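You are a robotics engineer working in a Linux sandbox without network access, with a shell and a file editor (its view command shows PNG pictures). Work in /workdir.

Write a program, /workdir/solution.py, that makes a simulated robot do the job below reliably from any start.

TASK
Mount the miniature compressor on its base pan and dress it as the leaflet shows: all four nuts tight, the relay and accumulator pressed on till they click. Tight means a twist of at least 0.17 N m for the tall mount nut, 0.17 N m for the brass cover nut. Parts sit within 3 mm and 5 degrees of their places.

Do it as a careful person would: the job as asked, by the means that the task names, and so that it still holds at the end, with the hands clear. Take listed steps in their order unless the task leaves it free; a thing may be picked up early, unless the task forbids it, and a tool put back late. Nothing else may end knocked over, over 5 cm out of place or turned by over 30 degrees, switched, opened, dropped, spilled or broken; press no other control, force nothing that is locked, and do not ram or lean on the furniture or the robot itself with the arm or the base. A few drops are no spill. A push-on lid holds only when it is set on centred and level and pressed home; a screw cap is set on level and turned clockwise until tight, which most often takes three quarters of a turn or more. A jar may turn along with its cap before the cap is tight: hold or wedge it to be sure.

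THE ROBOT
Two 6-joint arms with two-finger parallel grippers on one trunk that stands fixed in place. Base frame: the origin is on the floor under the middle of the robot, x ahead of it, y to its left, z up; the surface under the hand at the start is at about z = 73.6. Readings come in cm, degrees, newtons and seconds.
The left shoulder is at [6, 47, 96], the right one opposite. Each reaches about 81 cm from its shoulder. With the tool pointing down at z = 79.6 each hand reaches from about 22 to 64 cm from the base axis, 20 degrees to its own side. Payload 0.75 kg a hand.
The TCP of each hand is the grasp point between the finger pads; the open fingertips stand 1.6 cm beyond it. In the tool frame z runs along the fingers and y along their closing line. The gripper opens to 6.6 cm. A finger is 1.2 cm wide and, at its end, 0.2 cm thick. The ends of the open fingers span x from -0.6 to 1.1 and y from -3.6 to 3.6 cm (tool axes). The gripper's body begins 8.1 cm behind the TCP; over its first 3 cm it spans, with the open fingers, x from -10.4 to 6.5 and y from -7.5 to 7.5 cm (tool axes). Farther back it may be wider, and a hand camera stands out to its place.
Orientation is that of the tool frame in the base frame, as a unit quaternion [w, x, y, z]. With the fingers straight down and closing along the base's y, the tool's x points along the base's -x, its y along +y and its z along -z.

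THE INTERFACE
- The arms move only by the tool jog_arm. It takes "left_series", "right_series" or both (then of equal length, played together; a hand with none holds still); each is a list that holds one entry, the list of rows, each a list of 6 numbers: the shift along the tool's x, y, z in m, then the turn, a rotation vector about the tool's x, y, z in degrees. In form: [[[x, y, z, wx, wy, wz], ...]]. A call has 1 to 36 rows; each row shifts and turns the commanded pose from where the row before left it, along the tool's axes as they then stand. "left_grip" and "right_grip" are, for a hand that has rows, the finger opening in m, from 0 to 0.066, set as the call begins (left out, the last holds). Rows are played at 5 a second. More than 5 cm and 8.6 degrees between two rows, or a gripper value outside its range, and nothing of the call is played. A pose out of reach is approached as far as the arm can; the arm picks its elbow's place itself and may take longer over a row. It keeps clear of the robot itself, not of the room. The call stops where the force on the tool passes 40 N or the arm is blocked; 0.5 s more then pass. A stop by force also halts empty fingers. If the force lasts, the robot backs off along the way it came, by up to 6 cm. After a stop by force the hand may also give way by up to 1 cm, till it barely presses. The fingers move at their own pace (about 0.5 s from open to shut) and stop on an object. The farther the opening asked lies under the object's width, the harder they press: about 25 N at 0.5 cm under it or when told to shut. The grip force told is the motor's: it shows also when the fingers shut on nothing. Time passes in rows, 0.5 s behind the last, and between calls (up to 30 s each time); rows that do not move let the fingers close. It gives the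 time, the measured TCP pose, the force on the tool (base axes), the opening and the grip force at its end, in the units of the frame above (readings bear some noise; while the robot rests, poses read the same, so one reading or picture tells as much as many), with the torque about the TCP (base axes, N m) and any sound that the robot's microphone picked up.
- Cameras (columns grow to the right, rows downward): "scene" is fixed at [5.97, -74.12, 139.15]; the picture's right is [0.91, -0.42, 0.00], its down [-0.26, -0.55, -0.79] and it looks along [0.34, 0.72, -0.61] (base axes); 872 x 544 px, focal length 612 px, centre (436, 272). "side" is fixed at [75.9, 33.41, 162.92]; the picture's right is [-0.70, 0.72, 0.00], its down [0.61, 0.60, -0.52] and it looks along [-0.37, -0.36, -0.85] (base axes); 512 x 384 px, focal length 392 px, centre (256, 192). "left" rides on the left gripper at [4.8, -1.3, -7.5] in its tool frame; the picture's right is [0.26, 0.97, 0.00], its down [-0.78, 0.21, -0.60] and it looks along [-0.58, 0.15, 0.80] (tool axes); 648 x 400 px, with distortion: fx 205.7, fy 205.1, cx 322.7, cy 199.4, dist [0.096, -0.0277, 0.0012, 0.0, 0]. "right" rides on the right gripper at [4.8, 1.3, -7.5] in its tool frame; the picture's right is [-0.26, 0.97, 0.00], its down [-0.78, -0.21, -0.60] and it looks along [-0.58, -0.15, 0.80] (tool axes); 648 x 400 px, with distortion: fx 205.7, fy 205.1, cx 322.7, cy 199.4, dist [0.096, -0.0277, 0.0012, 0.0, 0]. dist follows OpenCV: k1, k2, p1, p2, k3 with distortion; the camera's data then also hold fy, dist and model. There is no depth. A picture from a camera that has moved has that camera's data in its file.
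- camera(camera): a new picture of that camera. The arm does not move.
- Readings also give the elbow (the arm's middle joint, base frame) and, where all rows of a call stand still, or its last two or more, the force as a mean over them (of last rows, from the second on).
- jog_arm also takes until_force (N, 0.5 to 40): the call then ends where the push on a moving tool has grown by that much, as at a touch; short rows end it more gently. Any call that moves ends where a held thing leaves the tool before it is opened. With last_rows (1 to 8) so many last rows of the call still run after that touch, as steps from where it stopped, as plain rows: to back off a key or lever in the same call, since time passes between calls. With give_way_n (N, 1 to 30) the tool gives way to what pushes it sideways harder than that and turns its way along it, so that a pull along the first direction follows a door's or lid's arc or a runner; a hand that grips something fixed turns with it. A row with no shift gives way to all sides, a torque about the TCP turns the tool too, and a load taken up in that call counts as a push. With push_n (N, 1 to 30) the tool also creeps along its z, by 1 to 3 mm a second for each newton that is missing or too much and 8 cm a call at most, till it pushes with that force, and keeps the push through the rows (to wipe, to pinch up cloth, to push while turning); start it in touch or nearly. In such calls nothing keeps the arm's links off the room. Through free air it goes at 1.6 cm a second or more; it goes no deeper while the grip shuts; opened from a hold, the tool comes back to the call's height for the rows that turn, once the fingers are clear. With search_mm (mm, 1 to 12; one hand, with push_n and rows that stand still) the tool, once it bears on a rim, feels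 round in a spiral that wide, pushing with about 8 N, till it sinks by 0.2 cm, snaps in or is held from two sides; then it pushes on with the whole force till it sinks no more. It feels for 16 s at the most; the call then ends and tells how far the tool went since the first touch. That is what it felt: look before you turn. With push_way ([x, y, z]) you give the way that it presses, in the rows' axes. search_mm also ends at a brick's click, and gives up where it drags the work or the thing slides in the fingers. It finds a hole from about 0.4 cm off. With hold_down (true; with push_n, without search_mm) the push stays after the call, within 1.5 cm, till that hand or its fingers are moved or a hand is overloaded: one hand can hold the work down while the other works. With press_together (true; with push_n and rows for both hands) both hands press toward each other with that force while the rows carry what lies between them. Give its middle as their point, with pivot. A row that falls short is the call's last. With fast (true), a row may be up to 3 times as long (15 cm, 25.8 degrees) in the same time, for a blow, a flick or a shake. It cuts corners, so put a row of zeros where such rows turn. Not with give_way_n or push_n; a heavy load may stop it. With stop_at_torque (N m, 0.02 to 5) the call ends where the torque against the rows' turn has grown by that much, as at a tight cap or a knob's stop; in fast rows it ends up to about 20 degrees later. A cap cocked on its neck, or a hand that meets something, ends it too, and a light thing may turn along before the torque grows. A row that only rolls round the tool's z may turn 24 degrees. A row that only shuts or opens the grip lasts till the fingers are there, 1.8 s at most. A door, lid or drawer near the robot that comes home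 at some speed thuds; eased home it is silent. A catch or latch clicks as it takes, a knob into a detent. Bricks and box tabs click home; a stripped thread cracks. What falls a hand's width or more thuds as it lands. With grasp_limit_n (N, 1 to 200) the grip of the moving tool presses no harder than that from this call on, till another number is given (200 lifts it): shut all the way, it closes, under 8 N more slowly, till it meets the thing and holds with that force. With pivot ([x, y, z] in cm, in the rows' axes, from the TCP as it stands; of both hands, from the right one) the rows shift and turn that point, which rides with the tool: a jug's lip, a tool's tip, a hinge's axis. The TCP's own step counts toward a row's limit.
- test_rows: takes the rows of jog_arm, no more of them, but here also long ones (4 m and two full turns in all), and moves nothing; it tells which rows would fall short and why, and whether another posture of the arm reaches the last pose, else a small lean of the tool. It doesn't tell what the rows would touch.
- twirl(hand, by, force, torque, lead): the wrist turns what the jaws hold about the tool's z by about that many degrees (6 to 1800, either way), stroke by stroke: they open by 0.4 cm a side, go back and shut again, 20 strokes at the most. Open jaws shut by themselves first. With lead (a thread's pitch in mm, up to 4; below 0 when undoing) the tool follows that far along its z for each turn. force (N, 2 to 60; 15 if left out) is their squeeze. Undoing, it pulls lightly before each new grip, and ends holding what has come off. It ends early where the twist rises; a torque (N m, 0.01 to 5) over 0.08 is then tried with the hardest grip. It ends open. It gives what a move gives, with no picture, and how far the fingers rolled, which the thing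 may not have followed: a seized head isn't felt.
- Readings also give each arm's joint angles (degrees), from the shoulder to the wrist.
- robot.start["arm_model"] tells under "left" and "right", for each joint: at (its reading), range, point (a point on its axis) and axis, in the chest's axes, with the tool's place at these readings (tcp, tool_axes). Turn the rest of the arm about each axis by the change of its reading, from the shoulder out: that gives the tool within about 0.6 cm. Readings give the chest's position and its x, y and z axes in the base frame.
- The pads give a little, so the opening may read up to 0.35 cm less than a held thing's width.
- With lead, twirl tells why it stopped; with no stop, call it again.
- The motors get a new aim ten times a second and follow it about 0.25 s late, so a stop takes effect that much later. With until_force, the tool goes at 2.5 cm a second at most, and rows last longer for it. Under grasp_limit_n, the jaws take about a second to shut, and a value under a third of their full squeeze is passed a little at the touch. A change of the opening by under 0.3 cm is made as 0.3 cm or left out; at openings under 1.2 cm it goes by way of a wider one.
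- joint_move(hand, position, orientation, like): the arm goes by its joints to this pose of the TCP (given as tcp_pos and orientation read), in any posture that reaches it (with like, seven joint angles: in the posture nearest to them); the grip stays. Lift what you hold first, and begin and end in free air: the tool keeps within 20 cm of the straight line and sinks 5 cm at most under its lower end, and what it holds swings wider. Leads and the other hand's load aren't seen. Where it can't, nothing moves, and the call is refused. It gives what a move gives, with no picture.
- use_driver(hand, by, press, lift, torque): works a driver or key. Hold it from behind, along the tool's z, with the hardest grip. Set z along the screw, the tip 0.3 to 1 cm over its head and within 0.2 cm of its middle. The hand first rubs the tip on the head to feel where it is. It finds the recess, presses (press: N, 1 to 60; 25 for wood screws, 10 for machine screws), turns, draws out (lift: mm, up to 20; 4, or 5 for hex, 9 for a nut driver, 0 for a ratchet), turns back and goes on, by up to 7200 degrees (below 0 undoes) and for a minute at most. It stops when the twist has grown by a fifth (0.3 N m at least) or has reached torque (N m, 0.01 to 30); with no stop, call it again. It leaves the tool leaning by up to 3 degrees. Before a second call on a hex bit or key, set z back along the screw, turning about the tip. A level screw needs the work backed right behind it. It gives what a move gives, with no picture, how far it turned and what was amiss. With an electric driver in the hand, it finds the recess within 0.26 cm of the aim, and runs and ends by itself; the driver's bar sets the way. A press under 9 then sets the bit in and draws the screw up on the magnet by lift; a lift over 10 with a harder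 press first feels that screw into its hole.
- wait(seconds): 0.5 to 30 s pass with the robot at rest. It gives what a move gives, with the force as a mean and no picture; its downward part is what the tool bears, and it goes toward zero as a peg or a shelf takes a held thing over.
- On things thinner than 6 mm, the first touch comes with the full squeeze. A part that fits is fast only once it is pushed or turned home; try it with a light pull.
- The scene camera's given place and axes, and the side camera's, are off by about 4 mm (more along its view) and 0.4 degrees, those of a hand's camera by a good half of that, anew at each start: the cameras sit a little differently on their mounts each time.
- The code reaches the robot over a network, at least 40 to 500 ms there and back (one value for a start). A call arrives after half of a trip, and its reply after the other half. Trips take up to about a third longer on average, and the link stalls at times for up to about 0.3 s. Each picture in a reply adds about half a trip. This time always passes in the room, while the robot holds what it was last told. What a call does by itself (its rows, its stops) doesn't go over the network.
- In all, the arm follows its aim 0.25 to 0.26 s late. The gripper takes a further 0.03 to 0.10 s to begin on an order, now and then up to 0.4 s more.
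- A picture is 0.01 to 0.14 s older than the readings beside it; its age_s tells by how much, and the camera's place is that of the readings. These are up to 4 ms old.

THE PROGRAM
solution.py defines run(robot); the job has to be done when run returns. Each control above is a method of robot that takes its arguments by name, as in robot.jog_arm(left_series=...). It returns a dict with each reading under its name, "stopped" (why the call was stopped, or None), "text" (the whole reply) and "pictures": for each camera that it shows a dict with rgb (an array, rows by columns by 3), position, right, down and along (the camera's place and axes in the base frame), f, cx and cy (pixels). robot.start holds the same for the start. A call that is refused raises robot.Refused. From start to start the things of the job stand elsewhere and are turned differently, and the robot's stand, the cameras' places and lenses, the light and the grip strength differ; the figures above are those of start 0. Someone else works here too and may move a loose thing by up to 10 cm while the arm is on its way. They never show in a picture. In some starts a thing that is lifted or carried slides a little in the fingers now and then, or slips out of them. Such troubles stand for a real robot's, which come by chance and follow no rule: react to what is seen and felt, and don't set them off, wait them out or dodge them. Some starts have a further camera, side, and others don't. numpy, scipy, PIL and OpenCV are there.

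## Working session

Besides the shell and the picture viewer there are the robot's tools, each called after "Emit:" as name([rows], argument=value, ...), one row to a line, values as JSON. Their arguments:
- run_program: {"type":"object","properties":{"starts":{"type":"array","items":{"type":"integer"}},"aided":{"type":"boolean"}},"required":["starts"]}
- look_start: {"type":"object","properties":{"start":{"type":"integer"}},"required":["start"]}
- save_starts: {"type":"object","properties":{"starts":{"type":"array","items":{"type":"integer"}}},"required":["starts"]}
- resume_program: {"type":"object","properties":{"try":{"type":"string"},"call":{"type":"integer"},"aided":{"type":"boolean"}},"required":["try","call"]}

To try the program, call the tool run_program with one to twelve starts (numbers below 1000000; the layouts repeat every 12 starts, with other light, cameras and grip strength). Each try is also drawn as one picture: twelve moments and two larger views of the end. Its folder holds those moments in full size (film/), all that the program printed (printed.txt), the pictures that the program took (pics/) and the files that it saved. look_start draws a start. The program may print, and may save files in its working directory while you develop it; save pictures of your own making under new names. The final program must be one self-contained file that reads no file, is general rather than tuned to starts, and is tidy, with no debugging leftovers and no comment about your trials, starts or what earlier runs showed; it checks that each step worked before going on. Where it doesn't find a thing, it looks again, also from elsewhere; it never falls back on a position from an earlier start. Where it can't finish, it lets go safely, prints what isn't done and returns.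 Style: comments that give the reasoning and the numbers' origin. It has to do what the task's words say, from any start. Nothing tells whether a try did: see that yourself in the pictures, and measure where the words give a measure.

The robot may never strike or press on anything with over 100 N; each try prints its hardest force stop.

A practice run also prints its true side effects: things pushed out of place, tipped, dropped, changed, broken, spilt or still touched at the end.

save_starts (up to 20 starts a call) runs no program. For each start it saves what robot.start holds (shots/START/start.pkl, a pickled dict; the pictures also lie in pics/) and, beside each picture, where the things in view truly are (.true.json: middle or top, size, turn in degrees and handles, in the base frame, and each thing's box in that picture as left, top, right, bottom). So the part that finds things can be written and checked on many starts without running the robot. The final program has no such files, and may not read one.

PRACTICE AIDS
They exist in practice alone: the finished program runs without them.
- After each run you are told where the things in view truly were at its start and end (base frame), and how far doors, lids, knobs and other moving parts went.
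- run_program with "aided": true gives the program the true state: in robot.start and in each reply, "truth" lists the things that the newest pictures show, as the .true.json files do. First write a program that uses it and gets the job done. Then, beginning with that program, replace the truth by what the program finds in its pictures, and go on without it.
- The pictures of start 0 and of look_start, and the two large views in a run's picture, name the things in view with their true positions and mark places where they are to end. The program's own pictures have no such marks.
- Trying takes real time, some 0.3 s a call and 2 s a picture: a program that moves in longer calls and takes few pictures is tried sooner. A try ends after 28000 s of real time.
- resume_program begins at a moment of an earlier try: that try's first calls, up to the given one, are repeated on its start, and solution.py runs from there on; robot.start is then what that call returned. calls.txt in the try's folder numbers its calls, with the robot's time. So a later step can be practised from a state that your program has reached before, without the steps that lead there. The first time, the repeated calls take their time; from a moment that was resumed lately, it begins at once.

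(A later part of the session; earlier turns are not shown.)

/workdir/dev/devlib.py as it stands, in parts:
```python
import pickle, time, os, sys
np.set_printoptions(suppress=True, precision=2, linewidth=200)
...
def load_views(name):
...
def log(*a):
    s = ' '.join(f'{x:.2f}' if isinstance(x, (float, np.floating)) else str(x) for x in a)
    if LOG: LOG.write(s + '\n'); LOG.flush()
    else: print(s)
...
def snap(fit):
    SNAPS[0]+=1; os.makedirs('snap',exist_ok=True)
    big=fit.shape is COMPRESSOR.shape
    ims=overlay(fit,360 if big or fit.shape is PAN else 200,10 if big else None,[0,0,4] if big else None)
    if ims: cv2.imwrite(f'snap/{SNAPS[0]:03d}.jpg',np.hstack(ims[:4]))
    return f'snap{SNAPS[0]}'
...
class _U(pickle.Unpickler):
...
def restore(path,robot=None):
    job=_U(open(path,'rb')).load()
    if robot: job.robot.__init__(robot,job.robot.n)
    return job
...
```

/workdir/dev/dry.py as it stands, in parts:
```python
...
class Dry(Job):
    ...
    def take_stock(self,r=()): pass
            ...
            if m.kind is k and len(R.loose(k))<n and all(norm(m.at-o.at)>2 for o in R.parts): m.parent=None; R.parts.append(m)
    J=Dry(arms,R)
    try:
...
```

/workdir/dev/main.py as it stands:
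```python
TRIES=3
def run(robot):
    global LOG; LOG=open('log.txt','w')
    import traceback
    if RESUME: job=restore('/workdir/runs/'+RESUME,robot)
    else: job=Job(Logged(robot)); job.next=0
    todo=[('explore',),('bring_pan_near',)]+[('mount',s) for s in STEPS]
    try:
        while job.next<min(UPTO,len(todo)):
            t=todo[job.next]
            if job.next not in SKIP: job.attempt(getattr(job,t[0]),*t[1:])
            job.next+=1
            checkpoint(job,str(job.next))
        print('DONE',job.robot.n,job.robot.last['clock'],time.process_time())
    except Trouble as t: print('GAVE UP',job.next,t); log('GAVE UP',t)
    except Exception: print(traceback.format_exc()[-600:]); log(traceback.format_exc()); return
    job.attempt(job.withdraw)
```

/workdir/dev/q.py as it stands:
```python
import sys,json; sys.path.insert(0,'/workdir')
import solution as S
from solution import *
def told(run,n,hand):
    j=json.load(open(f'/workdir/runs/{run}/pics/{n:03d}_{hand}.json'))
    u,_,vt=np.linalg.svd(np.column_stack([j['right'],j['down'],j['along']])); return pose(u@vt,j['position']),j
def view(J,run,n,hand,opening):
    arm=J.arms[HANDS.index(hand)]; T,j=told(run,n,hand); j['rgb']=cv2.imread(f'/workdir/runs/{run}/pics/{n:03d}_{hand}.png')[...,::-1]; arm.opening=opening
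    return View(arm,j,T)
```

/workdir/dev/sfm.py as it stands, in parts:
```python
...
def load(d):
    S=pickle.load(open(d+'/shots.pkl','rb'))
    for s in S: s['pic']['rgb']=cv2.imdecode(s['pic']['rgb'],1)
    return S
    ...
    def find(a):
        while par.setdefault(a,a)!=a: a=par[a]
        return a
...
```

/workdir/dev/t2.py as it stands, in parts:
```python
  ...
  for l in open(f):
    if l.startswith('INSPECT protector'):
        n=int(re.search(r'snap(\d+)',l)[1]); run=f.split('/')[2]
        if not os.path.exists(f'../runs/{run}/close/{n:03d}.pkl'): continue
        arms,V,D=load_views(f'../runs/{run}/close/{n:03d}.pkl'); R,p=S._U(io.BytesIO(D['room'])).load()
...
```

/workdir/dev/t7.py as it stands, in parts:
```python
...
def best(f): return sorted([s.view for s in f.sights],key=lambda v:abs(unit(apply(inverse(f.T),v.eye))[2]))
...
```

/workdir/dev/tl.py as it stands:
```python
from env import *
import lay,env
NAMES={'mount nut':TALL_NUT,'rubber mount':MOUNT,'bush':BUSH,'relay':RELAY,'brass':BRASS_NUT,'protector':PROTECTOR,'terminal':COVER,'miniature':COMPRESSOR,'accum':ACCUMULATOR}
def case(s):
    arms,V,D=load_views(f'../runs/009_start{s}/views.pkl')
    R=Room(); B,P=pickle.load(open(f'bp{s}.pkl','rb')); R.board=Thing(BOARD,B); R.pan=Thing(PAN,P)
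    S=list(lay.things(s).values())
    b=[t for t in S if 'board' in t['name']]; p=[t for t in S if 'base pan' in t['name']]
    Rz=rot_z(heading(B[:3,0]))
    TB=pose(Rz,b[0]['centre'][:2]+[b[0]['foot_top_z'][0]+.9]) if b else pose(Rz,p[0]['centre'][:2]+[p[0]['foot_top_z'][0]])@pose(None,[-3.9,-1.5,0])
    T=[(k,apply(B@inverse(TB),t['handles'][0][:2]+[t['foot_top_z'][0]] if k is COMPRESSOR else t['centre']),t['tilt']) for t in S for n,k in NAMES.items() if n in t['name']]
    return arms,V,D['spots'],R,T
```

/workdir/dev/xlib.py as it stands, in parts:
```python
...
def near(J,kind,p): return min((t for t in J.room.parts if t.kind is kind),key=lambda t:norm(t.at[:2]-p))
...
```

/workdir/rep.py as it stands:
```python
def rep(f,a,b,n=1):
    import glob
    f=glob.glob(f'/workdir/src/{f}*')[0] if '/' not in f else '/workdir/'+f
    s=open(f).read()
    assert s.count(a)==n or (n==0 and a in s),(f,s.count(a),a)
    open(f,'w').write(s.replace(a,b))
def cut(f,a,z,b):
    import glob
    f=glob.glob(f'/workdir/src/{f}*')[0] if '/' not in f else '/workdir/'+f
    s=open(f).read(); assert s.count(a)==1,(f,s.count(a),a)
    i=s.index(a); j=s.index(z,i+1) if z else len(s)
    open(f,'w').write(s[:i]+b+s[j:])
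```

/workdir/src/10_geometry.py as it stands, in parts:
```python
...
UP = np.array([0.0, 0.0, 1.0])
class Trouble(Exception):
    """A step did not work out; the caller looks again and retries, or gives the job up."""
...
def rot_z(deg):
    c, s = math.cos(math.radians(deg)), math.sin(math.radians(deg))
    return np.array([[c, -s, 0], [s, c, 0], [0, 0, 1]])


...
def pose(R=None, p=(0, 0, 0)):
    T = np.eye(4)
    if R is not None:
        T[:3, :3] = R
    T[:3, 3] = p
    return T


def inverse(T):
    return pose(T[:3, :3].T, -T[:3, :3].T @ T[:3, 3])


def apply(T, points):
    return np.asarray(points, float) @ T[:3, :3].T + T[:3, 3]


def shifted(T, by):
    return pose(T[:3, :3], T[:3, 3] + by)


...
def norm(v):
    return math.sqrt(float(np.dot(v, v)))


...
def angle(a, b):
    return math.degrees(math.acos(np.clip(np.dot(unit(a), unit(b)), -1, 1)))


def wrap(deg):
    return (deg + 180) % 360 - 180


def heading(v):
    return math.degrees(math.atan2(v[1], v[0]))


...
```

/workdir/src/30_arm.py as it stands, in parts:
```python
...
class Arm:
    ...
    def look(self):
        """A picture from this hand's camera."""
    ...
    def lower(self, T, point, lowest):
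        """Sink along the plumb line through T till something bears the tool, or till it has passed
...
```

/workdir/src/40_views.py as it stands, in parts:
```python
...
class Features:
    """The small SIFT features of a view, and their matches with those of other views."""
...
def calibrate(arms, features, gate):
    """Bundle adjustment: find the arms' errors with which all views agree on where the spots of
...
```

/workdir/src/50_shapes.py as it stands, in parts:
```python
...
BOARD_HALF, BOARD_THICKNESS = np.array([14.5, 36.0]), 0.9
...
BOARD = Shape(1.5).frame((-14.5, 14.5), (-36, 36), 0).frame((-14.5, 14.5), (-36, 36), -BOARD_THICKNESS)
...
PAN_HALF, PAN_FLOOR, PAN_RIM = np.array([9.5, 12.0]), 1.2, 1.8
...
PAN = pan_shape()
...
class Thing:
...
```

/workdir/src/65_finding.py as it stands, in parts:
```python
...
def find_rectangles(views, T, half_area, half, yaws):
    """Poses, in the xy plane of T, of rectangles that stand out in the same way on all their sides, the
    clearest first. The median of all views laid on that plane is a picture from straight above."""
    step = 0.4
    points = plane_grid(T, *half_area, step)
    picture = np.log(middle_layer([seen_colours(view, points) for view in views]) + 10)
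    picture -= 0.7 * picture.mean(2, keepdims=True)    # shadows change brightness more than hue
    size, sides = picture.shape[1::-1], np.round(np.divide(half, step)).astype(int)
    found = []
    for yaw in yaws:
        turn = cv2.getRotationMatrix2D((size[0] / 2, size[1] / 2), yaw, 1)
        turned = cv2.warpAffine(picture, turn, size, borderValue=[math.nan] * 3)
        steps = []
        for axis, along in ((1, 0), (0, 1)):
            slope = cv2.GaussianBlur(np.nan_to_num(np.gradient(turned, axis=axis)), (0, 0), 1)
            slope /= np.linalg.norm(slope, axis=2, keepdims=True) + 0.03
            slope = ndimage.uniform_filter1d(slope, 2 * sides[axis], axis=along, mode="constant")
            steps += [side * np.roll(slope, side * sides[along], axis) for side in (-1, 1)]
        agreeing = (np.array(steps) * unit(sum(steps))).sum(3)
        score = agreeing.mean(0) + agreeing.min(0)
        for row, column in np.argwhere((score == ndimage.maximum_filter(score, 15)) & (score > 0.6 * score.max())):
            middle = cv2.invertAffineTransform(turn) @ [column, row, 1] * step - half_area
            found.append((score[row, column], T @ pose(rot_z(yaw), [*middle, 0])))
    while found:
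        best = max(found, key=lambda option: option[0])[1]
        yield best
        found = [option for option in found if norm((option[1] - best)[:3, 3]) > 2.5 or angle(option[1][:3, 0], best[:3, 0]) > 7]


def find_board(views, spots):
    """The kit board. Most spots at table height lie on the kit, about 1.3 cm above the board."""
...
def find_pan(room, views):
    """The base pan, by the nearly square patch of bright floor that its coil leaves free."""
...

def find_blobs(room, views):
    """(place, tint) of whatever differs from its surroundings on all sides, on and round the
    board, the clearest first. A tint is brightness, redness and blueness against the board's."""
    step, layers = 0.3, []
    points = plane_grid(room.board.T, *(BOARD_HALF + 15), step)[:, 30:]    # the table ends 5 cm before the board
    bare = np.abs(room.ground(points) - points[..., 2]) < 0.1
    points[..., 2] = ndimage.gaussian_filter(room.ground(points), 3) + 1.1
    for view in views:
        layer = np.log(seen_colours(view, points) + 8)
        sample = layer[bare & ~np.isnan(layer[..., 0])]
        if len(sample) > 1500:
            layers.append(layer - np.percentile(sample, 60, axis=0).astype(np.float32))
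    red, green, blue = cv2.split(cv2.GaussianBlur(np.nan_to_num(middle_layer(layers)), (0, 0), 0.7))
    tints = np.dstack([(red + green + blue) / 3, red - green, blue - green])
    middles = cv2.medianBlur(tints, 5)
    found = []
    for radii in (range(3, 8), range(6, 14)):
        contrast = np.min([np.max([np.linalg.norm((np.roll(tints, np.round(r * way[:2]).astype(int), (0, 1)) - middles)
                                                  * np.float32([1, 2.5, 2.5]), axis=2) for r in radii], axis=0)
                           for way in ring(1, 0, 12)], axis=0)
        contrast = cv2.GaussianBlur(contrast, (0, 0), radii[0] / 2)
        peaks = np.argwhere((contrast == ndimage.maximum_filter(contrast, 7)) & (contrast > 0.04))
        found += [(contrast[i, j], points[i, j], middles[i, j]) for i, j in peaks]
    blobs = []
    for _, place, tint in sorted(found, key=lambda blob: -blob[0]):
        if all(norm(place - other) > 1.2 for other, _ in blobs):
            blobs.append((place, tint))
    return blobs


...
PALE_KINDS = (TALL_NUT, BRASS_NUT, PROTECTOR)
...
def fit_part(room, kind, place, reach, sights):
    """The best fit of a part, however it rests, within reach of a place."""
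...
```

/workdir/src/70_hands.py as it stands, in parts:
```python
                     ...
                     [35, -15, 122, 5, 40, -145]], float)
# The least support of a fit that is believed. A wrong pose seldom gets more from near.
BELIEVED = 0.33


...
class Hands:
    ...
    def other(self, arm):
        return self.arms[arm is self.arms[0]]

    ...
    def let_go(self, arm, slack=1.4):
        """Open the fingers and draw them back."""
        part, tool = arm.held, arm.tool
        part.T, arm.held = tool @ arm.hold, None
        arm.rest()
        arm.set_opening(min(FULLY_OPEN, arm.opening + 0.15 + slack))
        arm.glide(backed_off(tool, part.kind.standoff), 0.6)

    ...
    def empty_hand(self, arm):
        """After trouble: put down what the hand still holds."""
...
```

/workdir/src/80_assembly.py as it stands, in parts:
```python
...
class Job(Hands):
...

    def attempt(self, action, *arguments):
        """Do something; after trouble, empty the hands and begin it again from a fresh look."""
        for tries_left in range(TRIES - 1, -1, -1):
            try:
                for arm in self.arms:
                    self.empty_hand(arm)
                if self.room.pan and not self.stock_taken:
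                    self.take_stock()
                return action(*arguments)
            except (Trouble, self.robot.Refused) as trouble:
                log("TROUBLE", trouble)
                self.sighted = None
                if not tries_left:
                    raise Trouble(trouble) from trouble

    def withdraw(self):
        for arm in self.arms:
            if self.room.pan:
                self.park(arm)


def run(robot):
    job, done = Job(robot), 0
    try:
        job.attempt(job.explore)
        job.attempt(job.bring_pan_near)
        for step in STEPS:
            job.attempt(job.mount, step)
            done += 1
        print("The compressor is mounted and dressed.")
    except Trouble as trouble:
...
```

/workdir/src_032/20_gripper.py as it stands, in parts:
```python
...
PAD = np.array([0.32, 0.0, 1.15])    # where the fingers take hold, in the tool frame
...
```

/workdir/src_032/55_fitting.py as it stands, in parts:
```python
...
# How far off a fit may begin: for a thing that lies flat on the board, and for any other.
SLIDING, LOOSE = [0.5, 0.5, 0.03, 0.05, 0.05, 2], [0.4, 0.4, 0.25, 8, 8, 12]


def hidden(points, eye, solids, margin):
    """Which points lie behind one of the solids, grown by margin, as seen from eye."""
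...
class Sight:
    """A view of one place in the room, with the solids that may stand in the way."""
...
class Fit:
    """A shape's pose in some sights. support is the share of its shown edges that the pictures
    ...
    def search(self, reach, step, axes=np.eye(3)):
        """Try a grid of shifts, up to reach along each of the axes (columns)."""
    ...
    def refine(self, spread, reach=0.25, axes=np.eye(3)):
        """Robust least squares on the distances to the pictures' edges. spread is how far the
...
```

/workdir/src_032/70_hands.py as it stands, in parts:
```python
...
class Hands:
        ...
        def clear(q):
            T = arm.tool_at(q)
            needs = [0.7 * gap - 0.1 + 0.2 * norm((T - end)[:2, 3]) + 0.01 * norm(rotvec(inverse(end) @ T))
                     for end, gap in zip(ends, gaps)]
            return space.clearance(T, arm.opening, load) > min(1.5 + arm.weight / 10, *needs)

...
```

```bash
cd /workdir/dev && cat > t4.py <<'E'
from q import *
import glob
for s in map(int,sys.argv[1:]):
    run=f'032_start{s}'
    ck=min(glob.glob(f'../runs/{run}/ck_*.pkl'),key=lambda f:int(f.split('_')[-1][:-4]))
    J=restore(ck); B,P=J.room.board.T,J.room.pan.T
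    fs=sorted((int(os.path.basename(f).split('_')[0]),os.path.basename(f).split('_')[1][:-4]) for f in glob.glob(f'../runs/{run}/pics/*.png'))
    fs=[f for f in fs if f[0]>0][:20]
    V=[view(J,run,n,h,6.6) for n,h in fs]; F=[Features(v) for v in V]
    out=[]
    S.log=lambda *a: out.append(a)
    spots=calibrate(J.arms,F,0.4)
    t=time.process_time()
    for f in (lambda:find_board(V,spots),lambda:find_pan(J.room,V)):
        try: f()
        except Trouble: pass
    print(s,'board',' '.join(f'{max(a[5:]):.2f}({norm(a[2]-B[:3,3]):.1f})' for a in out if a[0]=='board'),'| pan',' '.join(f'{max(a[3:]):.2f}({norm(a[1]-apply(inverse(B),P[:3,3])):.1f},{wrap(a[2]-heading(P[:3,0])):.0f})' for a in out if a[0]=='pan'),round(time.process_time()-t),flush=True)
E
python3 t4.py 12 13 14 15 16 17 > /tmp/a & python3 t4.py 18 19 20 21 22 23 > /tmp/b; wait; cat /tmp/a /tmp/b
```

```text
12 board 0.53(0.1) 0.24(49.3) 0.26(49.4) 0.24(13.5) 0.17(49.6) 0.22(51.0) 0.23(20.2) 0.13(55.4) | pan 0.53(0.1,0) 0.37(0.4,2) 0.14(23.3,-100) 0.29(0.2,-5) 0.23(6.3,-1) 0.20(31.2,-180) 9
13 board 0.48(0.0) 0.27(49.3) 0.19(5.4) 0.15(62.4) 0.15(9.0) 0.15(57.3) 0.15(12.7) 0.14(28.4) | pan 0.50(0.0,0) 0.50(0.0,0) 0.50(0.0,0) 0.12(16.6,80) 0.14(13.7,-178) 0.14(13.1,179) 10
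14 board 0.52(0.0) 0.25(47.5) 0.16(32.8) 0.52(0.0) 0.17(59.2) 0.18(34.5) 0.15(27.7) 0.15(51.4) | pan 0.48(0.0,-0) 0.48(0.0,0) 0.48(0.0,0) 0.16(21.9,87) 0.36(0.4,3) 0.13(30.9,-85) 9
15 board 0.50(0.0) 0.38(6.7) 0.27(47.8) 0.16(49.1) 0.15(51.0) 0.27(7.1) 0.16(30.7) 0.13(51.4) | pan 0.49(0.0,-0) 0.49(0.0,-0) 0.49(0.0,-0) 0.14(17.6,-90) 0.28(0.1,-5) 0.36(0.5,3) 9
16 board 0.49(0.0) 0.18(49.3) 0.38(6.8) 0.24(48.1) 0.16(49.3) 0.15(15.1) 0.15(34.0) 0.20(77.3) | pan 0.47(0.0,-0) 0.12(24.1,-103) 0.47(0.0,-0) 0.48(0.0,-0) 0.46(0.0,-0) 0.47(0.0,-0) 10
17 board 0.51(0.0) 0.38(6.8) 0.19(49.9) 0.21(0.6) 0.17(50.8) 0.17(7.1) 0.23(41.0) 0.16(31.9) | pan 0.49(0.0,0) 0.49(0.0,0) 0.36(0.4,2) 0.45(0.1,-0) 0.49(0.0,0) 0.15(27.9,4) 10
18 board 0.53(0.0) 0.27(49.1) 0.19(16.1) 0.22(14.9) 0.16(50.1) 0.15(48.5) 0.18(29.4) 0.19(24.1) | pan 0.46(0.0,-0) 0.35(0.5,3) 0.45(0.1,-0) 0.32(0.6,1) 0.33(0.5,-3) 0.13(24.7,-175) 9
19 board 0.28(49.9) 0.18(50.1) 0.55(0.0) 0.41(5.4) 0.17(50.9) 0.19(15.4) 0.17(54.9) 0.17(49.7) | pan 0.53(0.1,-0) 0.52(0.1,-0) 0.44(0.1,-1) 0.37(0.4,3) 0.14(27.3,13) 0.35(0.3,3) 10
20 board 0.55(0.0) 0.18(47.6) 0.19(16.2) 0.15(14.2) 0.16(49.5) 0.16(48.3) 0.17(48.4) 0.22(44.9) | pan 0.52(0.0,0) 0.45(0.1,0) 0.52(0.0,0) 0.33(0.5,-3) 0.33(0.3,3) 0.51(0.1,0) 10
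21 board 0.51(0.0) 0.18(49.7) 0.23(49.3) 0.14(50.2) 0.12(4.6) 0.12(14.2) 0.21(6.0) 0.32(25.5) | pan 0.46(0.0,0) 0.45(0.1,-0) 0.40(0.2,0) 0.32(0.5,1) 0.36(0.2,2) 0.16(20.9,95) 9
22 board 0.50(0.0) 0.23(47.8) 0.24(47.8) 0.15(49.0) 0.14(52.0) 0.14(62.1) 0.21(16.2) 0.20(15.7) | pan 0.46(0.0,-0) 0.46(0.0,0) 0.46(0.0,-0) 0.46(0.0,-0) 0.46(0.1,-0) 0.09(3.9,43) 9
23 board 0.44(0.0) 0.26(47.9) 0.39(4.5) 0.34(6.4) 0.16(25.4) 0.20(24.5) 0.29(25.9) 0.16(14.1) | pan 0.48(0.0,-0) 0.48(0.0,-0) 0.48(0.0,-0) 0.34(0.5,3) 0.34(0.5,3) 0.48(0.0,-0) 9
```

```bash
cd /workdir && cat > /tmp/e.py <<'E'
from rep import *
rep('65','''    """Poses, in the xy plane of T, of rectangles that stand out in the same way on all their sides, the
    clearest first. The median''','''    """Poses, in the xy plane of T, of the six rectangles that stand out most in the same way on all
    their sides. The median''')
cut('65','    while found:\n','def find_blobs','''    best = []
    for _, T in sorted(found, key=lambda option: -option[0]):
        if len(best) < 6 and all(norm((T - other)[:3, 3]) > 2.5 or angle(T[:3, 0], other[:3, 0]) > 7 for other in best):
            best.append(T)
    return best


def best_thing(fits, name):
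    fit = max(fits, key=lambda fit: fit.support)
    log(name, fit.T[:3, 3], heading(fit.T[:3, 0]), fit.support)
    if fit.support < BELIEVED:
        raise Trouble("the %s was not found" % name)
    return Thing(fit.shape, fit.T)


def find_board(views, spots):
    """The kit board. Most spots at table height lie on the kit, about 1.3 cm above the board."""
    heights = spots[(spots[:, 2] > 55) & (spots[:, 2] < 90), 2]
    height = heights[(np.abs(heights - heights[:, None]) < 1.5).sum(0).argmax()] - 1.3
    sights, spread = [Sight(view, None, None, []) for view in views], [1, 1, 1, 0.3, 0.3, 2]
    rectangles = find_rectangles(views, pose(None, [52, 0, height]), (44, 66), BOARD_HALF, np.arange(-36, 37, 1.5))
    return best_thing((Fit(BOARD, shifted(T, rise * UP), sights).search((1.2, 1.2, 0), 0.3).refine(spread, 0.5).refine(spread, 0.25)
                       for T in rectangles for rise in (-1.2, -0.3, 0.6)), "kit board")


def find_pan(room, views):
    """The base pan, by the nearly square patch of bright floor that its coil leaves free."""
    sights = [Sight(view, None, None, []) for view in views]
    rectangles = find_rectangles(views, room.board.T @ pose(None, PAN_RIM * UP), (28, 40), (9.2, 10), range(-90, 90, 3))
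    return best_thing((Fit(PAN, T @ pose(rot_z(yaw)) @ pose(None, [0, 1.5, -PAN_RIM]), sights).search((1.2, 1.2, 0), 0.3)
                       .refine(SLIDING, 0.4).refine(SLIDING, 0.2) for T in rectangles for yaw in (0, 90, 180, 270)), "base pan")


''')
rep('70','''# The least support of a fit that is believed. A wrong pose seldom gets more from near.
BELIEVED = 0.33
''','')
rep('55','''[0.4, 0.4, 0.25, 8, 8, 12]
''','''[0.4, 0.4, 0.25, 8, 8, 12]
# The least support of a fit that is believed. A wrong pose seldom gets more from near.
BELIEVED = 0.33
''')
E
PYTHONPATH=. python3 /tmp/e.py; ./mk
cd dev; cat > t5.py <<'E'
from q import *
import io,glob,re
S.log=lambda *a:None
for f in sorted(glob.glob('../runs/03*/log.txt'))[int(sys.argv[1])::2]:
  for l in open(f):
    if l.startswith(('INSPECT protector','INSPECT tall','INSPECT brass')):
        n=int(re.search(r'snap(\d+)',l)[1]); run=f.split('/')[2]
        if not os.path.exists(f'../runs/{run}/close/{n:03d}.pkl'): continue
        arms,V,D=load_views(f'../runs/{run}/close/{n:03d}.pkl'); R,p=S._U(io.BytesIO(D['room'])).load()
        si=R.sights(V,p)
        fit=max(fit_part(R,p.kind,p.at,0.9,si),Fit(p.shape,p.T,si).refine(LOOSE),key=lambda f:f.gain)
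        if fit.support<0.5:
            print(run,n,p.kind.name,'%.2f %.0f'%(fit.support,fit.gain),np.array([fit_part(R,k,p.at,0.9,si).support for k in PALE_KINDS]),fit.T[:3,3],l[l.find('TRUE'):].strip(),flush=True)
E
python3 t5.py 0 > /tmp/a & python3 t5.py 1 > /tmp/b; wait; cat /tmp/a /tmp/b
```

```text
032_start12 74 tall nut 0.48 48 [0.48 0.46 0.2 ] [35.89 18.52 76.26] TRUE [36.6, 18.5, 76.2] y-179 t0
032_start12 87 tall nut 0.39 34 [0.39 0.25 0.25] [59.94 22.15 75.35] TRUE [60.8, 22.0, 75.2] y-89 t90
032_start12 90 tall nut 0.39 33 [0.39 0.26 0.21] [39.04 21.26 76.22] TRUE [39.8, 21.2, 76.1] y-44 t90
032_start12 103 tall nut 0.46 39 [0.46 0.47 0.26] [41.11 33.05 75.18] TRUE [41.9, 33.1, 75.3] y16 t0
032_start12 106 tall nut 0.49 43 [0.49 0.52 0.24] [31.35 13.9  76.13] TRUE [32.2, 13.9, 76.2] y61 t0
032_start12 129 protector 0.44 37 [0.23 0.26 0.44] [ 45.45 -37.04  75.81] TRUE [45.9, -37.3, 75.7] y-178 t90
032_start12 132 protector 0.50 41 [0.31 0.23 0.5 ] [ 45.73 -37.    75.96] TRUE [46.2, -37.2, 75.9] y24 t0
032_start12 157 brass nut 0.41 32 [0.32 0.41 0.34] [ 29.05 -26.63  75.16] TRUE [29.5, -26.8, 75.1] y106 t90
032_start12 160 brass nut 0.44 40 [0.32 0.44 0.29] [ 44.21 -33.98  76.13] TRUE [44.7, -34.2, 76.0] y1 t90
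032_start14 79 tall nut 0.50 54 [0.5  0.29 0.22] [ 59.53 -36.12  76.3 ] TRUE [59.1, -36.2, 76.3] y-127 t0
032_start14 87 tall nut 0.50 54 [0.5  0.28 0.22] [59.54 10.85 76.34] TRUE [59.4, 10.7, 76.3] y105 t0
032_start14 90 tall nut 0.50 53 [0.5  0.28 0.22] [40.47  6.88 76.31] TRUE [40.2, 6.8, 76.3] y120 t0
032_start14 102 tall nut 0.49 52 [0.49 0.37 0.22] [65.23 30.79 75.46] TRUE [65.1, 30.5, 75.4] y3 t0
032_start16 72 tall nut 0.47 50 [0.47 0.25 0.23] [40.04 -4.03 76.04] TRUE [39.9, -3.8, 76.2] y145 t0
032_start16 96 tall nut 0.49 56 [0.49 0.3  0.25] [64.56 17.35 76.11] TRUE [64.4, 17.6, 76.2] y-81 t0
032_start16 116 protector 0.50 35 [0.34 0.23 0.5 ] [ 33.12 -34.92  75.64] TRUE [33.0, -34.7, 75.9] y-167 t0
032_start18 4 tall nut 0.35 24 [0.35 0.27 0.51] [ 45.66 -24.09  75.  ] TRUE [34.9, 14.1, 75.6] y126 t0
032_start18 83 tall nut 0.36 26 [0.36 0.23 0.51] [ 45.68 -24.09  74.99] TRUE [34.8, 14.1, 75.6] y126 t0
032_start18 84 tall nut 0.35 25 [0.35 0.24 0.49] [ 45.64 -24.11  74.97] TRUE [34.8, 14.1, 75.6] y126 t0
032_start18 85 tall nut 0.37 27 [0.37 0.24 0.51] [ 45.67 -24.1   74.94] TRUE [34.8, 14.1, 75.6] y126 t0
032_start20 86 tall nut 0.48 51 [0.49 0.23 0.21] [36.57 13.63 75.52] TRUE [36.3, 13.8, 75.6] y139 t0
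032_start20 99 tall nut 0.49 53 [0.49 0.22 0.22] [63.21 20.87 75.45] TRUE [63.0, 21.1, 75.6] y-174 t0
032_start20 102 tall nut 0.44 44 [0.44 0.21 0.23] [36.84 13.73 75.57] TRUE [36.7, 13.8, 75.6] y-144 t0
032_start20 117 tall nut 0.46 46 [0.46 0.2  0.22] [36.66 13.55 75.56] TRUE [36.5, 13.6, 75.6] y67 t0
032_start20 175 brass nut 0.41 24 [0.31 0.41 0.31] [29.43 -9.15 74.55] TRUE [29.4, -9.1, 74.6] y86 t90
032_start20 178 brass nut 0.41 32 [0.28 0.41 0.25] [ 45.09 -34.16  75.38] TRUE [45.1, -34.0, 75.5] y-7 t90
032_start22 9 protector 0.48 35 [0.32 0.21 0.48] [35.82 -8.06 75.12] TRUE [36.6, -8.1, 75.1] y-8 t0
032_start22 79 tall nut 0.47 48 [0.46 0.44 0.23] [47.1  20.6  75.55] TRUE [47.7, 20.6, 75.4] y31 t0
032_start22 106 tall nut 0.49 53 [0.49 0.23 0.22] [62.52 26.77 75.65] TRUE [63.2, 26.8, 75.4] y84 t0
032_start22 127 protector 0.45 31 [0.31 0.22 0.45] [ 53.39 -29.58  75.23] TRUE [54.1, -29.6, 75.1] y-39 t0
032_start15 96 tall nut 0.49 55 [0.49 0.23 0.21] [35.94 11.41 75.94] TRUE [36.1, 11.5, 75.9] y79 t0
032_start15 107 tall nut 0.50 54 [0.5  0.24 0.21] [42.77 13.92 75.88] TRUE [43.0, 13.9, 75.9] y174 t0
032_start15 122 tall nut 0.46 46 [0.46 0.22 0.24] [37.91 25.6  75.97] TRUE [38.2, 25.7, 75.9] y-38 t0
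032_start15 125 tall nut 0.47 49 [0.47 0.24 0.25] [38.82  7.85 75.83] TRUE [39.0, 7.8, 75.9] y-55 t0
032_start19 76 tall nut 0.50 54 [0.5  0.46 0.24] [41.04 13.44 75.9 ] TRUE [40.4, 13.7, 76.0] y-144 t0
032_start19 79 tall nut 0.48 49 [0.48 0.41 0.25] [36.82 -4.57 76.02] TRUE [36.4, -4.3, 76.0] y-160 t0
032_start19 92 tall nut 0.49 53 [0.49 0.25 0.25] [36.88 -4.52 76.09] TRUE [36.4, -4.3, 76.0] y-36 t0
032_start19 96 tall nut 0.49 52 [0.49 0.43 0.23] [36.86 -4.28 76.08] TRUE [36.4, -4.1, 76.0] y-32 t0
032_start19 106 tall nut 0.48 47 [0.47 0.23 0.25] [68.37 12.97 75.99] TRUE [67.7, 13.5, 76.0] y-30 t0
032_start19 109 tall nut 0.48 49 [0.48 0.23 0.22] [36.92 -4.57 76.01] TRUE [36.5, -4.3, 76.0] y-104 t0
032_start21 4 protector 0.49 37 [0.35 0.26 0.49] [ 39.01 -14.19  75.07] TRUE [39.1, -14.2, 75.2] y-145 t0
032_start21 68 tall nut 0.44 43 [0.44 0.21 0.2 ] [52.35 20.58 75.35] TRUE [52.5, 20.6, 75.5] y29 t0
032_start21 74 tall nut 0.50 53 [0.5  0.49 0.23] [ 55.02 -27.77  75.37] TRUE [55.2, -27.7, 75.5] y-23 t0
032_start21 83 tall nut 0.44 42 [0.44 0.44 0.2 ] [49.6  26.66 75.37] TRUE [49.7, 26.7, 75.5] y9 t0
032_start21 92 tall nut 0.49 48 [0.48 0.21 0.21] [51.59 32.1  75.35] TRUE [51.7, 32.1, 75.5] y178 t0
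```

```bash
cd /workdir && cat > /tmp/e.py <<'E'
from rep import *
cut('80','    def attempt(self, action','def run(robot)','''    def attempt(self, action, *arguments):
        """Do something; after trouble, empty the hands and begin it again from a fresh look. Pictures
        that show too little to compute with (ValueError) count as trouble too."""
        for tries_left in range(TRIES - 1, -1, -1):
            try:
                for arm in self.arms:
                    self.empty_hand(arm)
                if self.room.pan and not self.stock_taken:
                    self.take_stock()
                return action(*arguments)
            except (Trouble, self.robot.Refused, ValueError) as trouble:
                log("TROUBLE", trouble, "" if isinstance(trouble, Trouble) else traceback.format_exc())
                self.sighted = None
                if not tries_left:
                    raise Trouble(trouble) from trouble

    def withdraw(self):
        """Take the hands clear. What cannot be carried to a free spot is lowered where it is."""
        try:
            for arm in self.arms:
                if self.room.pan:
                    self.attempt(self.park, arm)
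        except Trouble:
            for arm in self.arms:
                if arm.held:
                    arm.lower(arm.tool, PAD, -30)
                    self.let_go(arm)


''')
cut('80','''    try:
        job.attempt(job.withdraw)''',None,'''    job.withdraw()
''')
E
PYTHONPATH=. python3 /tmp/e.py; sed -i 's/    job.attempt(job.withdraw)/    job.withdraw()/' dev/main.py; sed -i 's/^import pickle, time, os, sys/import pickle, time, os, sys, traceback/' dev/devlib.py; sed -i 's/^TRIES=3/TRIES=4/' dev/main.py; ./mk; tail -20 src/80*
cd dev; python3 dry.py 0 1 2 3 4 5 > /tmp/a & python3 dry.py 6 7 8 9 10 11 > /tmp/b; wait; cat /tmp/a /tmp/b
```

```text
                    self.attempt(self.park, arm)
        except Trouble:
            for arm in self.arms:
                if arm.held:
                    arm.lower(arm.tool, PAD, -30)
                    self.let_go(arm)


def run(robot):
    job, done = Job(robot), 0
    try:
        job.attempt(job.explore)
        job.attempt(job.bring_pan_near)
        for step in STEPS:
            job.attempt(job.mount, step)
            done += 1
        print("The compressor is mounted and dressed.")
    except Trouble as trouble:
        print("Stopped, as %s. Not mounted: %s." % (trouble, ", ".join(step.kind.name for step in STEPS[done:])))
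    job.withdraw()Traceback (most recent call last):
  File "/workdir/dev/dry.py", line 45, in <module>
    for st in STEPS: J.mount(st)
                     ~~~~~~~^^^^
  File "/workdir/dev/dry.py", line 31, in mount
    self.bring_pan_near(); arm=self.fetch(step,parent); p=arm.held; self.set_down(arm,self.goal(step,p,parent)); p.parent=parent; self.placed[step]=1; self.legs[-1]+='!'
                               ~~~~~~~~~~^^^^^^^^^^^^^
  File "/workdir/src/80_assembly.py", line 232, in fetch
    leg = self.open_leg(part, [goal])
  File "/workdir/src/70_hands.py", line 387, in open_leg
    leg = self.next_leg(part, goals)
  File "/workdir/src/70_hands.py", line 377, in next_leg
    more = self.stops(part, lying, passing)
  File "/workdir/src/70_hands.py", line 368, in stops
    return [stop(pose(self.room.board.T[:3, :3], spot) @ rest) for spot in self.free_spots(part, passing) for rest in rests]
            ~~~~^^^^^^^^^^^^^^^^^^^^^^^^^^^^^^^^^^^^^^^^^^^^^^
  File "/workdir/src/70_hands.py", line 364, in stop
    visits = sum(norm((T - U)[:3, 3]) < 2.5 and angle(T[:3, 2], U[:3, 2]) < 20 for U in part.stopovers)
                                                                                        ^^^^^^^^^^^^^^
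AttributeError: 'Thing' object has no attribute 'stopovers'
Traceback (most recent call last):
  File "/workdir/dev/dry.py", line 45, in <module>
    for st in STEPS: J.mount(st)
                     ~~~~~~~^^^^
  File "/workdir/dev/dry.py", line 31, in mount
    self.bring_pan_near(); arm=self.fetch(step,parent); p=arm.held; self.set_down(arm,self.goal(step,p,parent)); p.parent=parent; self.placed[step]=1; self.legs[-1]+='!'
                               ~~~~~~~~~~^^^^^^^^^^^^^
  File "/workdir/src/80_assembly.py", line 232, in fetch
    leg = self.open_leg(part, [goal])
  File "/workdir/src/70_hands.py", line 387, in open_leg
    leg = self.next_leg(part, goals)
  File "/workdir/src/70_hands.py", line 377, in next_leg
    more = self.stops(part, lying, passing)
  File "/workdir/src/70_hands.py", line 368, in stops
    return [stop(pose(self.room.board.T[:3, :3], spot) @ rest) for spot in self.free_spots(part, passing) for rest in rests]
            ~~~~^^^^^^^^^^^^^^^^^^^^^^^^^^^^^^^^^^^^^^^^^^^^^^
  File "/workdir/src/70_hands.py", line 364, in stop
    visits = sum(norm((T - U)[:3, 3]) < 2.5 and angle(T[:3, 2], U[:3, 2]) < 20 for U in part.stopovers)
                                                                                        ^^^^^^^^^^^^^^
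AttributeError: 'Thing' object has no attribute 'stopovers'
```

```bash
cd /workdir/dev; sed -i 's/^    J=Dry(arms,R)/    for m in R.parts: m.stopovers=[]\n    J=Dry(arms,R)/' dry.py; python3 dry.py 0 1 2 3 4 5 > /tmp/a & python3 dry.py 6 7 8 9 10 11 > /tmp/b; wait; cat /tmp/a /tmp/b
```

```text
L0 cpu 47 legs 29 looks 144 cov:r0>0 [DRAW 1.2 r [-9. -9.  2.] lean0 0.9 asl14-> [-1.1 -3. ] -6] mou:l0>0 mou:r20>20! mou:l10>10! mou:l0>0 mou:r20>20! com:r10>10OVER0.2! bus:r0>0! bus:l10>10! bus:l0>0 bus:r20>20! nut:l0>0 nut:r30>30 nut:r0>0! nut:l15>0L nut:r50>40 nut:r0>0! nut:l0>0 nut:r30>30 nut:r0>0! acc:r41>50! pro:r0>0L pro:r40(3)>50 pro:r0>0! rel:l20>20! cov:r0>0! bra:r40>50 bra:r0>0!
L1 cpu 56 legs 38 looks 156 acc:l24>20L bra:r1>1 [DRAW 4.0 r [-9. -1.  2.] lean30 0.9 asl8-> [-8.1 -3.5] 3] mou:l9>9 mou:r40(3)>40 mou:r30>30! mou:l19>20! mou:l9>9 mou:r40(3)>40 mou:r20>20! SLIDE[-7. -6.]0.1 com:r29(5)>30OVER3.1! [DRAW 4.1 r [-9. -3.  2.] lean30 0.8 asl178-> [1.2 2.5] 0] nut:l1>1 bus:l1>1 rel:l2>1L [DRAW 3.4 l [-5.  5.  4.] lean30 0.9 asl13-> [-8.3 17.5] -24] bus:l1>1! bus:l9>10! bus:l19>20! nut:l1>1! nut:l9>9 nut:l1>1! nut:l1>1! acc:l0>1L acc:l41>50! pro:r9>10 pro:l20>20! rel:l1>30L rel:r40>49 rel:l30>30 rel:l1>1! cov:r9>10 cov:l39>40 cov:l1>1! bra:r10>10 bra:l30>30 bra:l1>1!
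L2 cpu 47 legs 32 looks 140 bra:r0>0 [DRAW 1.2 r [-9. -3.  2.] lean0 0.9 asl9-> [-7.9 -4.3] -2] mou:r32>10! mou:l10>10 mou:r20>20! mou:l10>10 mou:r20>20! cov:r30>30 SLIDE[-4. -1.]0.0 com:r20(3)>20OVER0.0! bus:r30>30 bus:r0>0! bus:l30>30! bus:l0>0 bus:r20>20! nut:l10>10 nut:r20>20 nut:r0>0! nut:l20>20 nut:r20>20 nut:r0>0! nut:l20>20 nut:r20>20 nut:r0>0! acc:r42(3)>50! pro:r0>0! rel:l5>0 rel:r40(4)>50L rel:r40>50 rel:r0>0! cov:r30>30! bra:r0>0!
L3 cpu 42 legs 31 looks 140 cov:r6>11 [DRAW 0.9 r [-9. -1.  2.] lean1 0.9 asl18-> [-7. -2.] -0] mou:r20>20! mou:l20>20! mou:l17>40 mou:r20>20! SLIDE[-7. -3.]0.0 com:r30(5)>30OVER0.0! bus:l1>1 bus:r20>19 bus:r1>1! bus:l18>50 bus:l19>20! bus:l0>0L bus:r50>40 bus:r10>10! nut:r30>29 nut:r1>1! nut:l1>1 nut:r20>19 nut:r1>1! nut:l1>1 nut:r20>19 nut:r1>1! acc:r1>0L acc:r40>49! pro:r1>1! rel:l1>1 rel:r20>20! cov:r1>1! bra:r1>1!
L4 cpu 32 legs 25 looks 104 nut:r0>0 [DRAW 1.6 r [-9. -7.  2.] lean0 0.8 asl13-> [ 2.1 -0.1] -1] mou:l30>30 mou:r20>20! mou:r16>10! mou:l10>10 mou:r20>20! com:r10>10OVER0.0! bus:l40>40 bus:r0>0! bus:l10>10 bus:r10>10! bus:l10>10 bus:r10>10! nut:l10>10 nut:r0>0! nut:r0>0! nut:l30>30 nut:r0>0! acc:r24>50! pro:r0>0! rel:l10>10 rel:r10>10! cov:r9>20! bra:r0>0!
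L5 cpu 62 legs 33 looks 140 cov:l50>50 bra:r0>0L pro:r1>1 [DRAW 3.0 r [-9. -1.  2.] lean20 0.9 asl14-> [-8.  -2.8] 1] mou:l20>20 mou:r20>20! mou:l10>20! mou:l9>30 mou:r10>10! SLIDE[-6. -2.]0.0 com:r30(5)>30OVER2.4! bus:l1>1 [DRAW 3.9 r [-9. -3.  2.] lean30 0.8 asl177-> [1.1 2.6] -2] cov:l1>1 nut:l1>1 nut:l1>1 rel:l1>1 [DRAW 3.0 l [-5.  5.  4.] lean20 1.0 asl4-> [-8.6 14.9] -18] bus:l1>1! bus:l10>10! bus:l14>20! nut:l1>1! nut:l1>1! nut:l1>1! acc:r42>50! pro:r1>1 pro:l30>30 pro:l1>1! rel:l1>1! cov:l1>1! bra:r0>0L bra:l50>40 bra:l1>1!
L6 cpu 54 legs 27 looks 132 rel:r0>0 pro:r0>0 [DRAW 3.0 r [ 6. -2.  4.] lean20 1.0 asl11-> [1.4 1.1] -11] mou:l20>20 mou:r20>20! mou:l9>30! mou:l2>20 mou:r20>20! com:r20>20OVER0.4! bus:l10>10 bus:r0>0! bus:l20>20! bus:l1>0L bus:l40>50 bus:r10>10! nut:l0>0 nut:r0>0! nut:l20>20 nut:l32>30L nut:l50>40 nut:r0>0! nut:r0>0! acc:r51(3)>40! pro:r0>0! rel:r0>0! cov:r7>20! bra:r0>0!
L7 cpu 33 legs 23 looks 100 mou:r20>20! mou:r13>20! mou:l3>20 mou:r0>0! com:r20>20OVER0.6! bus:l30>30 bus:r0>0! bus:l10>10 bus:r10>10! bus:l10>10 bus:r10>10! nut:l10>10 nut:r0>0! nut:l20>20 nut:r0>0! nut:l40>40 nut:r0>0! acc:r42(3)>50! pro:r20>20! rel:l10>10 rel:r10>10! cov:r9>20! bra:r0>0!
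L8 cpu 44 legs 34 looks 160 acc:l10>10L [DRAW 1.7 r [-9. -5.  2.] lean0 0.7 asl14-> [-2.2 -3.7] 2] mou:l0>0 mou:r40(4)>40 mou:r10>10! mou:l10>10! mou:l16>40 mou:l0>0 mou:r40(4)>40 mou:r0>0! com:r10>10OVER0.1! bus:r20>20! bus:l10>10! bus:l20>20 bus:r30>30! nut:l0>0 nut:r30>30 nut:r0>0! nut:l20>20 nut:r30>30 nut:r0>0! nut:l0>0 nut:r30>30 nut:r0>0! acc:l0>0L acc:l40>50! pro:r0>0! rel:l51(3)>40 rel:r30>30 rel:r0>0! cov:r3>20! bra:r15>0L bra:r50>40 bra:r0>0!
L9 cpu 35 legs 23 looks 120 bra:r0>0 pro:r0>0 [DRAW 1.1 r [-9. -5.  2.] lean0 0.9 asl18-> [-5.7 -4.7] -4] mou:l20>20! mou:l10>10! mou:l15>30! SLIDE[-0. -0.]0.0 com:r20>20OVER0.3! bus:l30>30! bus:l10>10! bus:l30>30! nut:l0>0 nut:r30>30 nut:r0>0! nut:l0>0! nut:l0>0 nut:r30>30 nut:r0>0! acc:r43>50! pro:r0>0! rel:l10>10! cov:r0>0! bra:r0>0!
L10 cpu 68 legs 29 looks 140 com:r0>0OVER0.0 acc:l41>40L pro:r0>0 [DRAW 2.0 r [-5. -8.  4.] lean0 1.0 asl3-> [ 1.3 -3.2] -2] mou:r10>10! mou:l4>20! mou:l14>10 mou:r30>30! com:r20>20OVER0.0! bus:l10>10 bus:r10>10! bus:l20>20! bus:l0>0 bus:r10>10! nut:l0>0 nut:r30>30 nut:r0>0! nut:l20>20 nut:r30>30 nut:r0>0! nut:l10>10 nut:r30>30 nut:r0>0! acc:l40>50! pro:r0>0! rel:l0>0 rel:r20>20! cov:r0>0! bra:r0>0!
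L11 cpu 69 legs 15 looks 72 bra:r10>10 pro:l30>30 [DRAW 5.6 r [-5. -8.  4.] lean40 0.7 asl4-> [-4.4 -4.3] -22] acc:r15>15L acc:l42(3)>40L [DRAW 2.9 r [-9.  1.  2.] lean10 0.7 asl8-> [-7.4 -4.8] -14] mou:l50>40L mou:l40>42L(4) mou:r15>15L mou:r40>50 mou:r30>30! mou:l9>20! mou:l23>40(4) mou:r10>10! TROUBLE the fingers cannot get at the cover <module>/mount/fetch/open_leg/put_aside/open_leg/make_room
```

View /workdir/v/dry11.png

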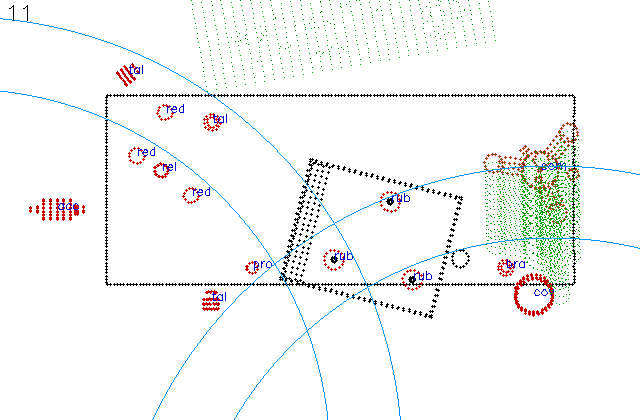

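```bash
cd /workdir; grep -E "^(LEG|DRAW|PAN|TROUBLE|MOUNTED|found|board|pan)" runs/032_start23/log.txt | cut -c1-220
```

```text
board 75.84 [60.34  0.35 75.52] 14.08 [-0.07  0.04 57.  ] 0.44 0.44 0.44
pan [ 3.92  1.55 -0.07] 14.13 0.48 0.17 0.27 0.24
found compressor [  3.15 -30.84  -0.04] 0.13 82.89 0.41 6 tried 65 0.20
found red bush [11.89 27.    0.78] 2.70 41.92 0.56 6 tried 0 0.00
found red bush [-0.94 22.99  0.83] 1.68 66.35 0.69 6 tried 0 0.00
found red bush [ 5.16 31.4   0.8 ] 2.60 55.74 0.63 6 tried 0 0.00
found relay [ 2.89 27.59  1.07] 1.13 50.04 0.64 6 tried 0 0.00
found brass nut [-11.85 -11.82   0.79] 3.85 43.74 0.57 6 tried 0 0.00
found accumulator [-13.62 -18.98   1.65] 88.05 63.26 0.48 6 tried 38 0.62
found rubber mount [ 6.82 36.93  0.53] 28.90 47.16 0.56 6 tried 0 0.00
found rubber mount [14.12 37.32  0.38] 23.75 34.31 0.52 6 tried 0 0.00
found rubber mount [-9.76 18.17  0.95] 0.47 83.47 0.71 6 tried 0 0.00
found tall nut [10.33 19.8   1.33] 2.21 34.87 0.49 6 tried 52 0.71
found tall nut [-17.03  19.81   0.52] 88.65 16.70 0.36 6 tried 52 0.71
found tall nut [16.72 32.71 -0.1 ] 76.37 5.77 0.30 6 tried 52 0.71
found cover [-16.11 -29.94   1.21] 10.23 73.95 0.50 6 tried 17 0.33
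found protector [-14.3   -2.34   1.1 ] 6.20 22.12 0.55 6 tried 9 0.36
DRAW right [-4.6  -7.74  4.5 ] [-8.27 -7.8   0.06] [-3.91 -5.71  0.  ] -17.18 ['brass nut', 'accumulator', 'protector']
LEG brass nut [ 51.72 -14.    76.32] right [-0.17  0.   -0.98] stop [ 54.9  -27.3   76.33] [-0.  0.  1.] cpu 47.61
LEG brass nut [ 51.72 -14.12  76.42] right [-0.17  0.   -0.98] stop [ 54.9  -27.3   76.33] [-0.  0.  1.] cpu 48.36
LEG brass nut [ 51.72 -14.12  76.42] right [-0.17  0.   -0.98] stop [ 54.9  -27.3   76.33] [-0.  0.  1.] cpu 48.71
LEG protector [47.04 -5.4  76.61] left [-0.34  0.   -0.94] stop [49.42 13.08 76.5 ] [-0.  0.  1.] cpu 51.76
LEG protector [46.99 -5.48 76.6 ] left [-0.5   0.   -0.87] stop [45.42 10.53 76.5 ] [-0.  0.  1.] cpu 52.49
LEG protector [46.99 -5.48 76.6 ] left [-0.5   0.   -0.87] stop [45.42 10.53 76.5 ] [-0.  0.  1.] cpu 52.79
PAN [ 3.92  1.55 -0.07] [-0.02 -0.04  0.05] -8.71
DRAW right [-4.6  -7.74  4.5 ] [-9.73 -6.1   0.06] [-4.4  -4.32  0.  ] -22.27 []
found tall nut [17.81 32.65  0.32] 86.23 10.08 0.34 6 tried 41 0.57
PAN [-3.22 -2.98 -0.  ] [ -0.01   0.07 -21.72] -0.08
DRAW right [-9.35 -1.    2.05] [-3.9  -4.09 -0.  ] [-7.7  -4.41 -0.  ] -11.85 ['accumulator']
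LEG accumulator [ 51.59 -21.43  77.31] right [-0.98  0.    0.17] stop [55.25 -4.02 78.32] [-0.24  0.97 -0.  ] cpu 71.39
LEG accumulator [ 51.55 -21.45  77.33] right [-0.98  0.    0.17] stop [55.25 -4.02 78.32] [-0.24  0.97 -0.  ] cpu 74.19
LEG accumulator [ 51.55 -21.45  77.33] right [-0.98  0.    0.17] stop [55.25 -4.02 78.32] [-0.24  0.97 -0.  ] cpu 76.45
LEG accumulator [54.52 -4.   78.42] left [-0.87  0.   -0.5 ] stop [46.85 41.81 76.18] [ 0.86 -0.51  0.  ] cpu 78.14
pan [-7.64 -5.44 -0.03] -4.88 0.47 0.20 0.26 0.23
found accumulator [-3.61 42.94  0.74] 87.90 45.12 0.51 5 tried 0 0.00
PAN [-7.64 -5.44 -0.03] [ -0.    -0.02 -18.96] 1.94
LEG rubber mount [46.39 15.52 76.5 ] left [-0.77  0.   -0.64] stop [42.13 29.81 76.98] [-0.24  0.97 -0.  ] cpu 86.34
LEG rubber mount [41.95 29.77 77.04] left [-0.87  0.   -0.5 ] stop [51.62 -8.02 78.22] [-0.24  0.97 -0.  ] cpu 90.55
TROUBLE the rubber mount has turned in the fingers
LEG rubber mount [42.02 30.04 77.03] left [-0.87  0.   -0.5 ] stop [51.62 -8.02 78.22] [-0.24  0.97 -0.  ] cpu 94.92
TROUBLE the rubber mount has turned in the fingers
LEG rubber mount [42.01 29.95 77.02] left [-0.87  0.   -0.5 ] stop [51.62 -8.02 78.22] [-0.24  0.97 -0.  ] cpu 99.16
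TROUBLE the rubber mount has turned in the fingers
```

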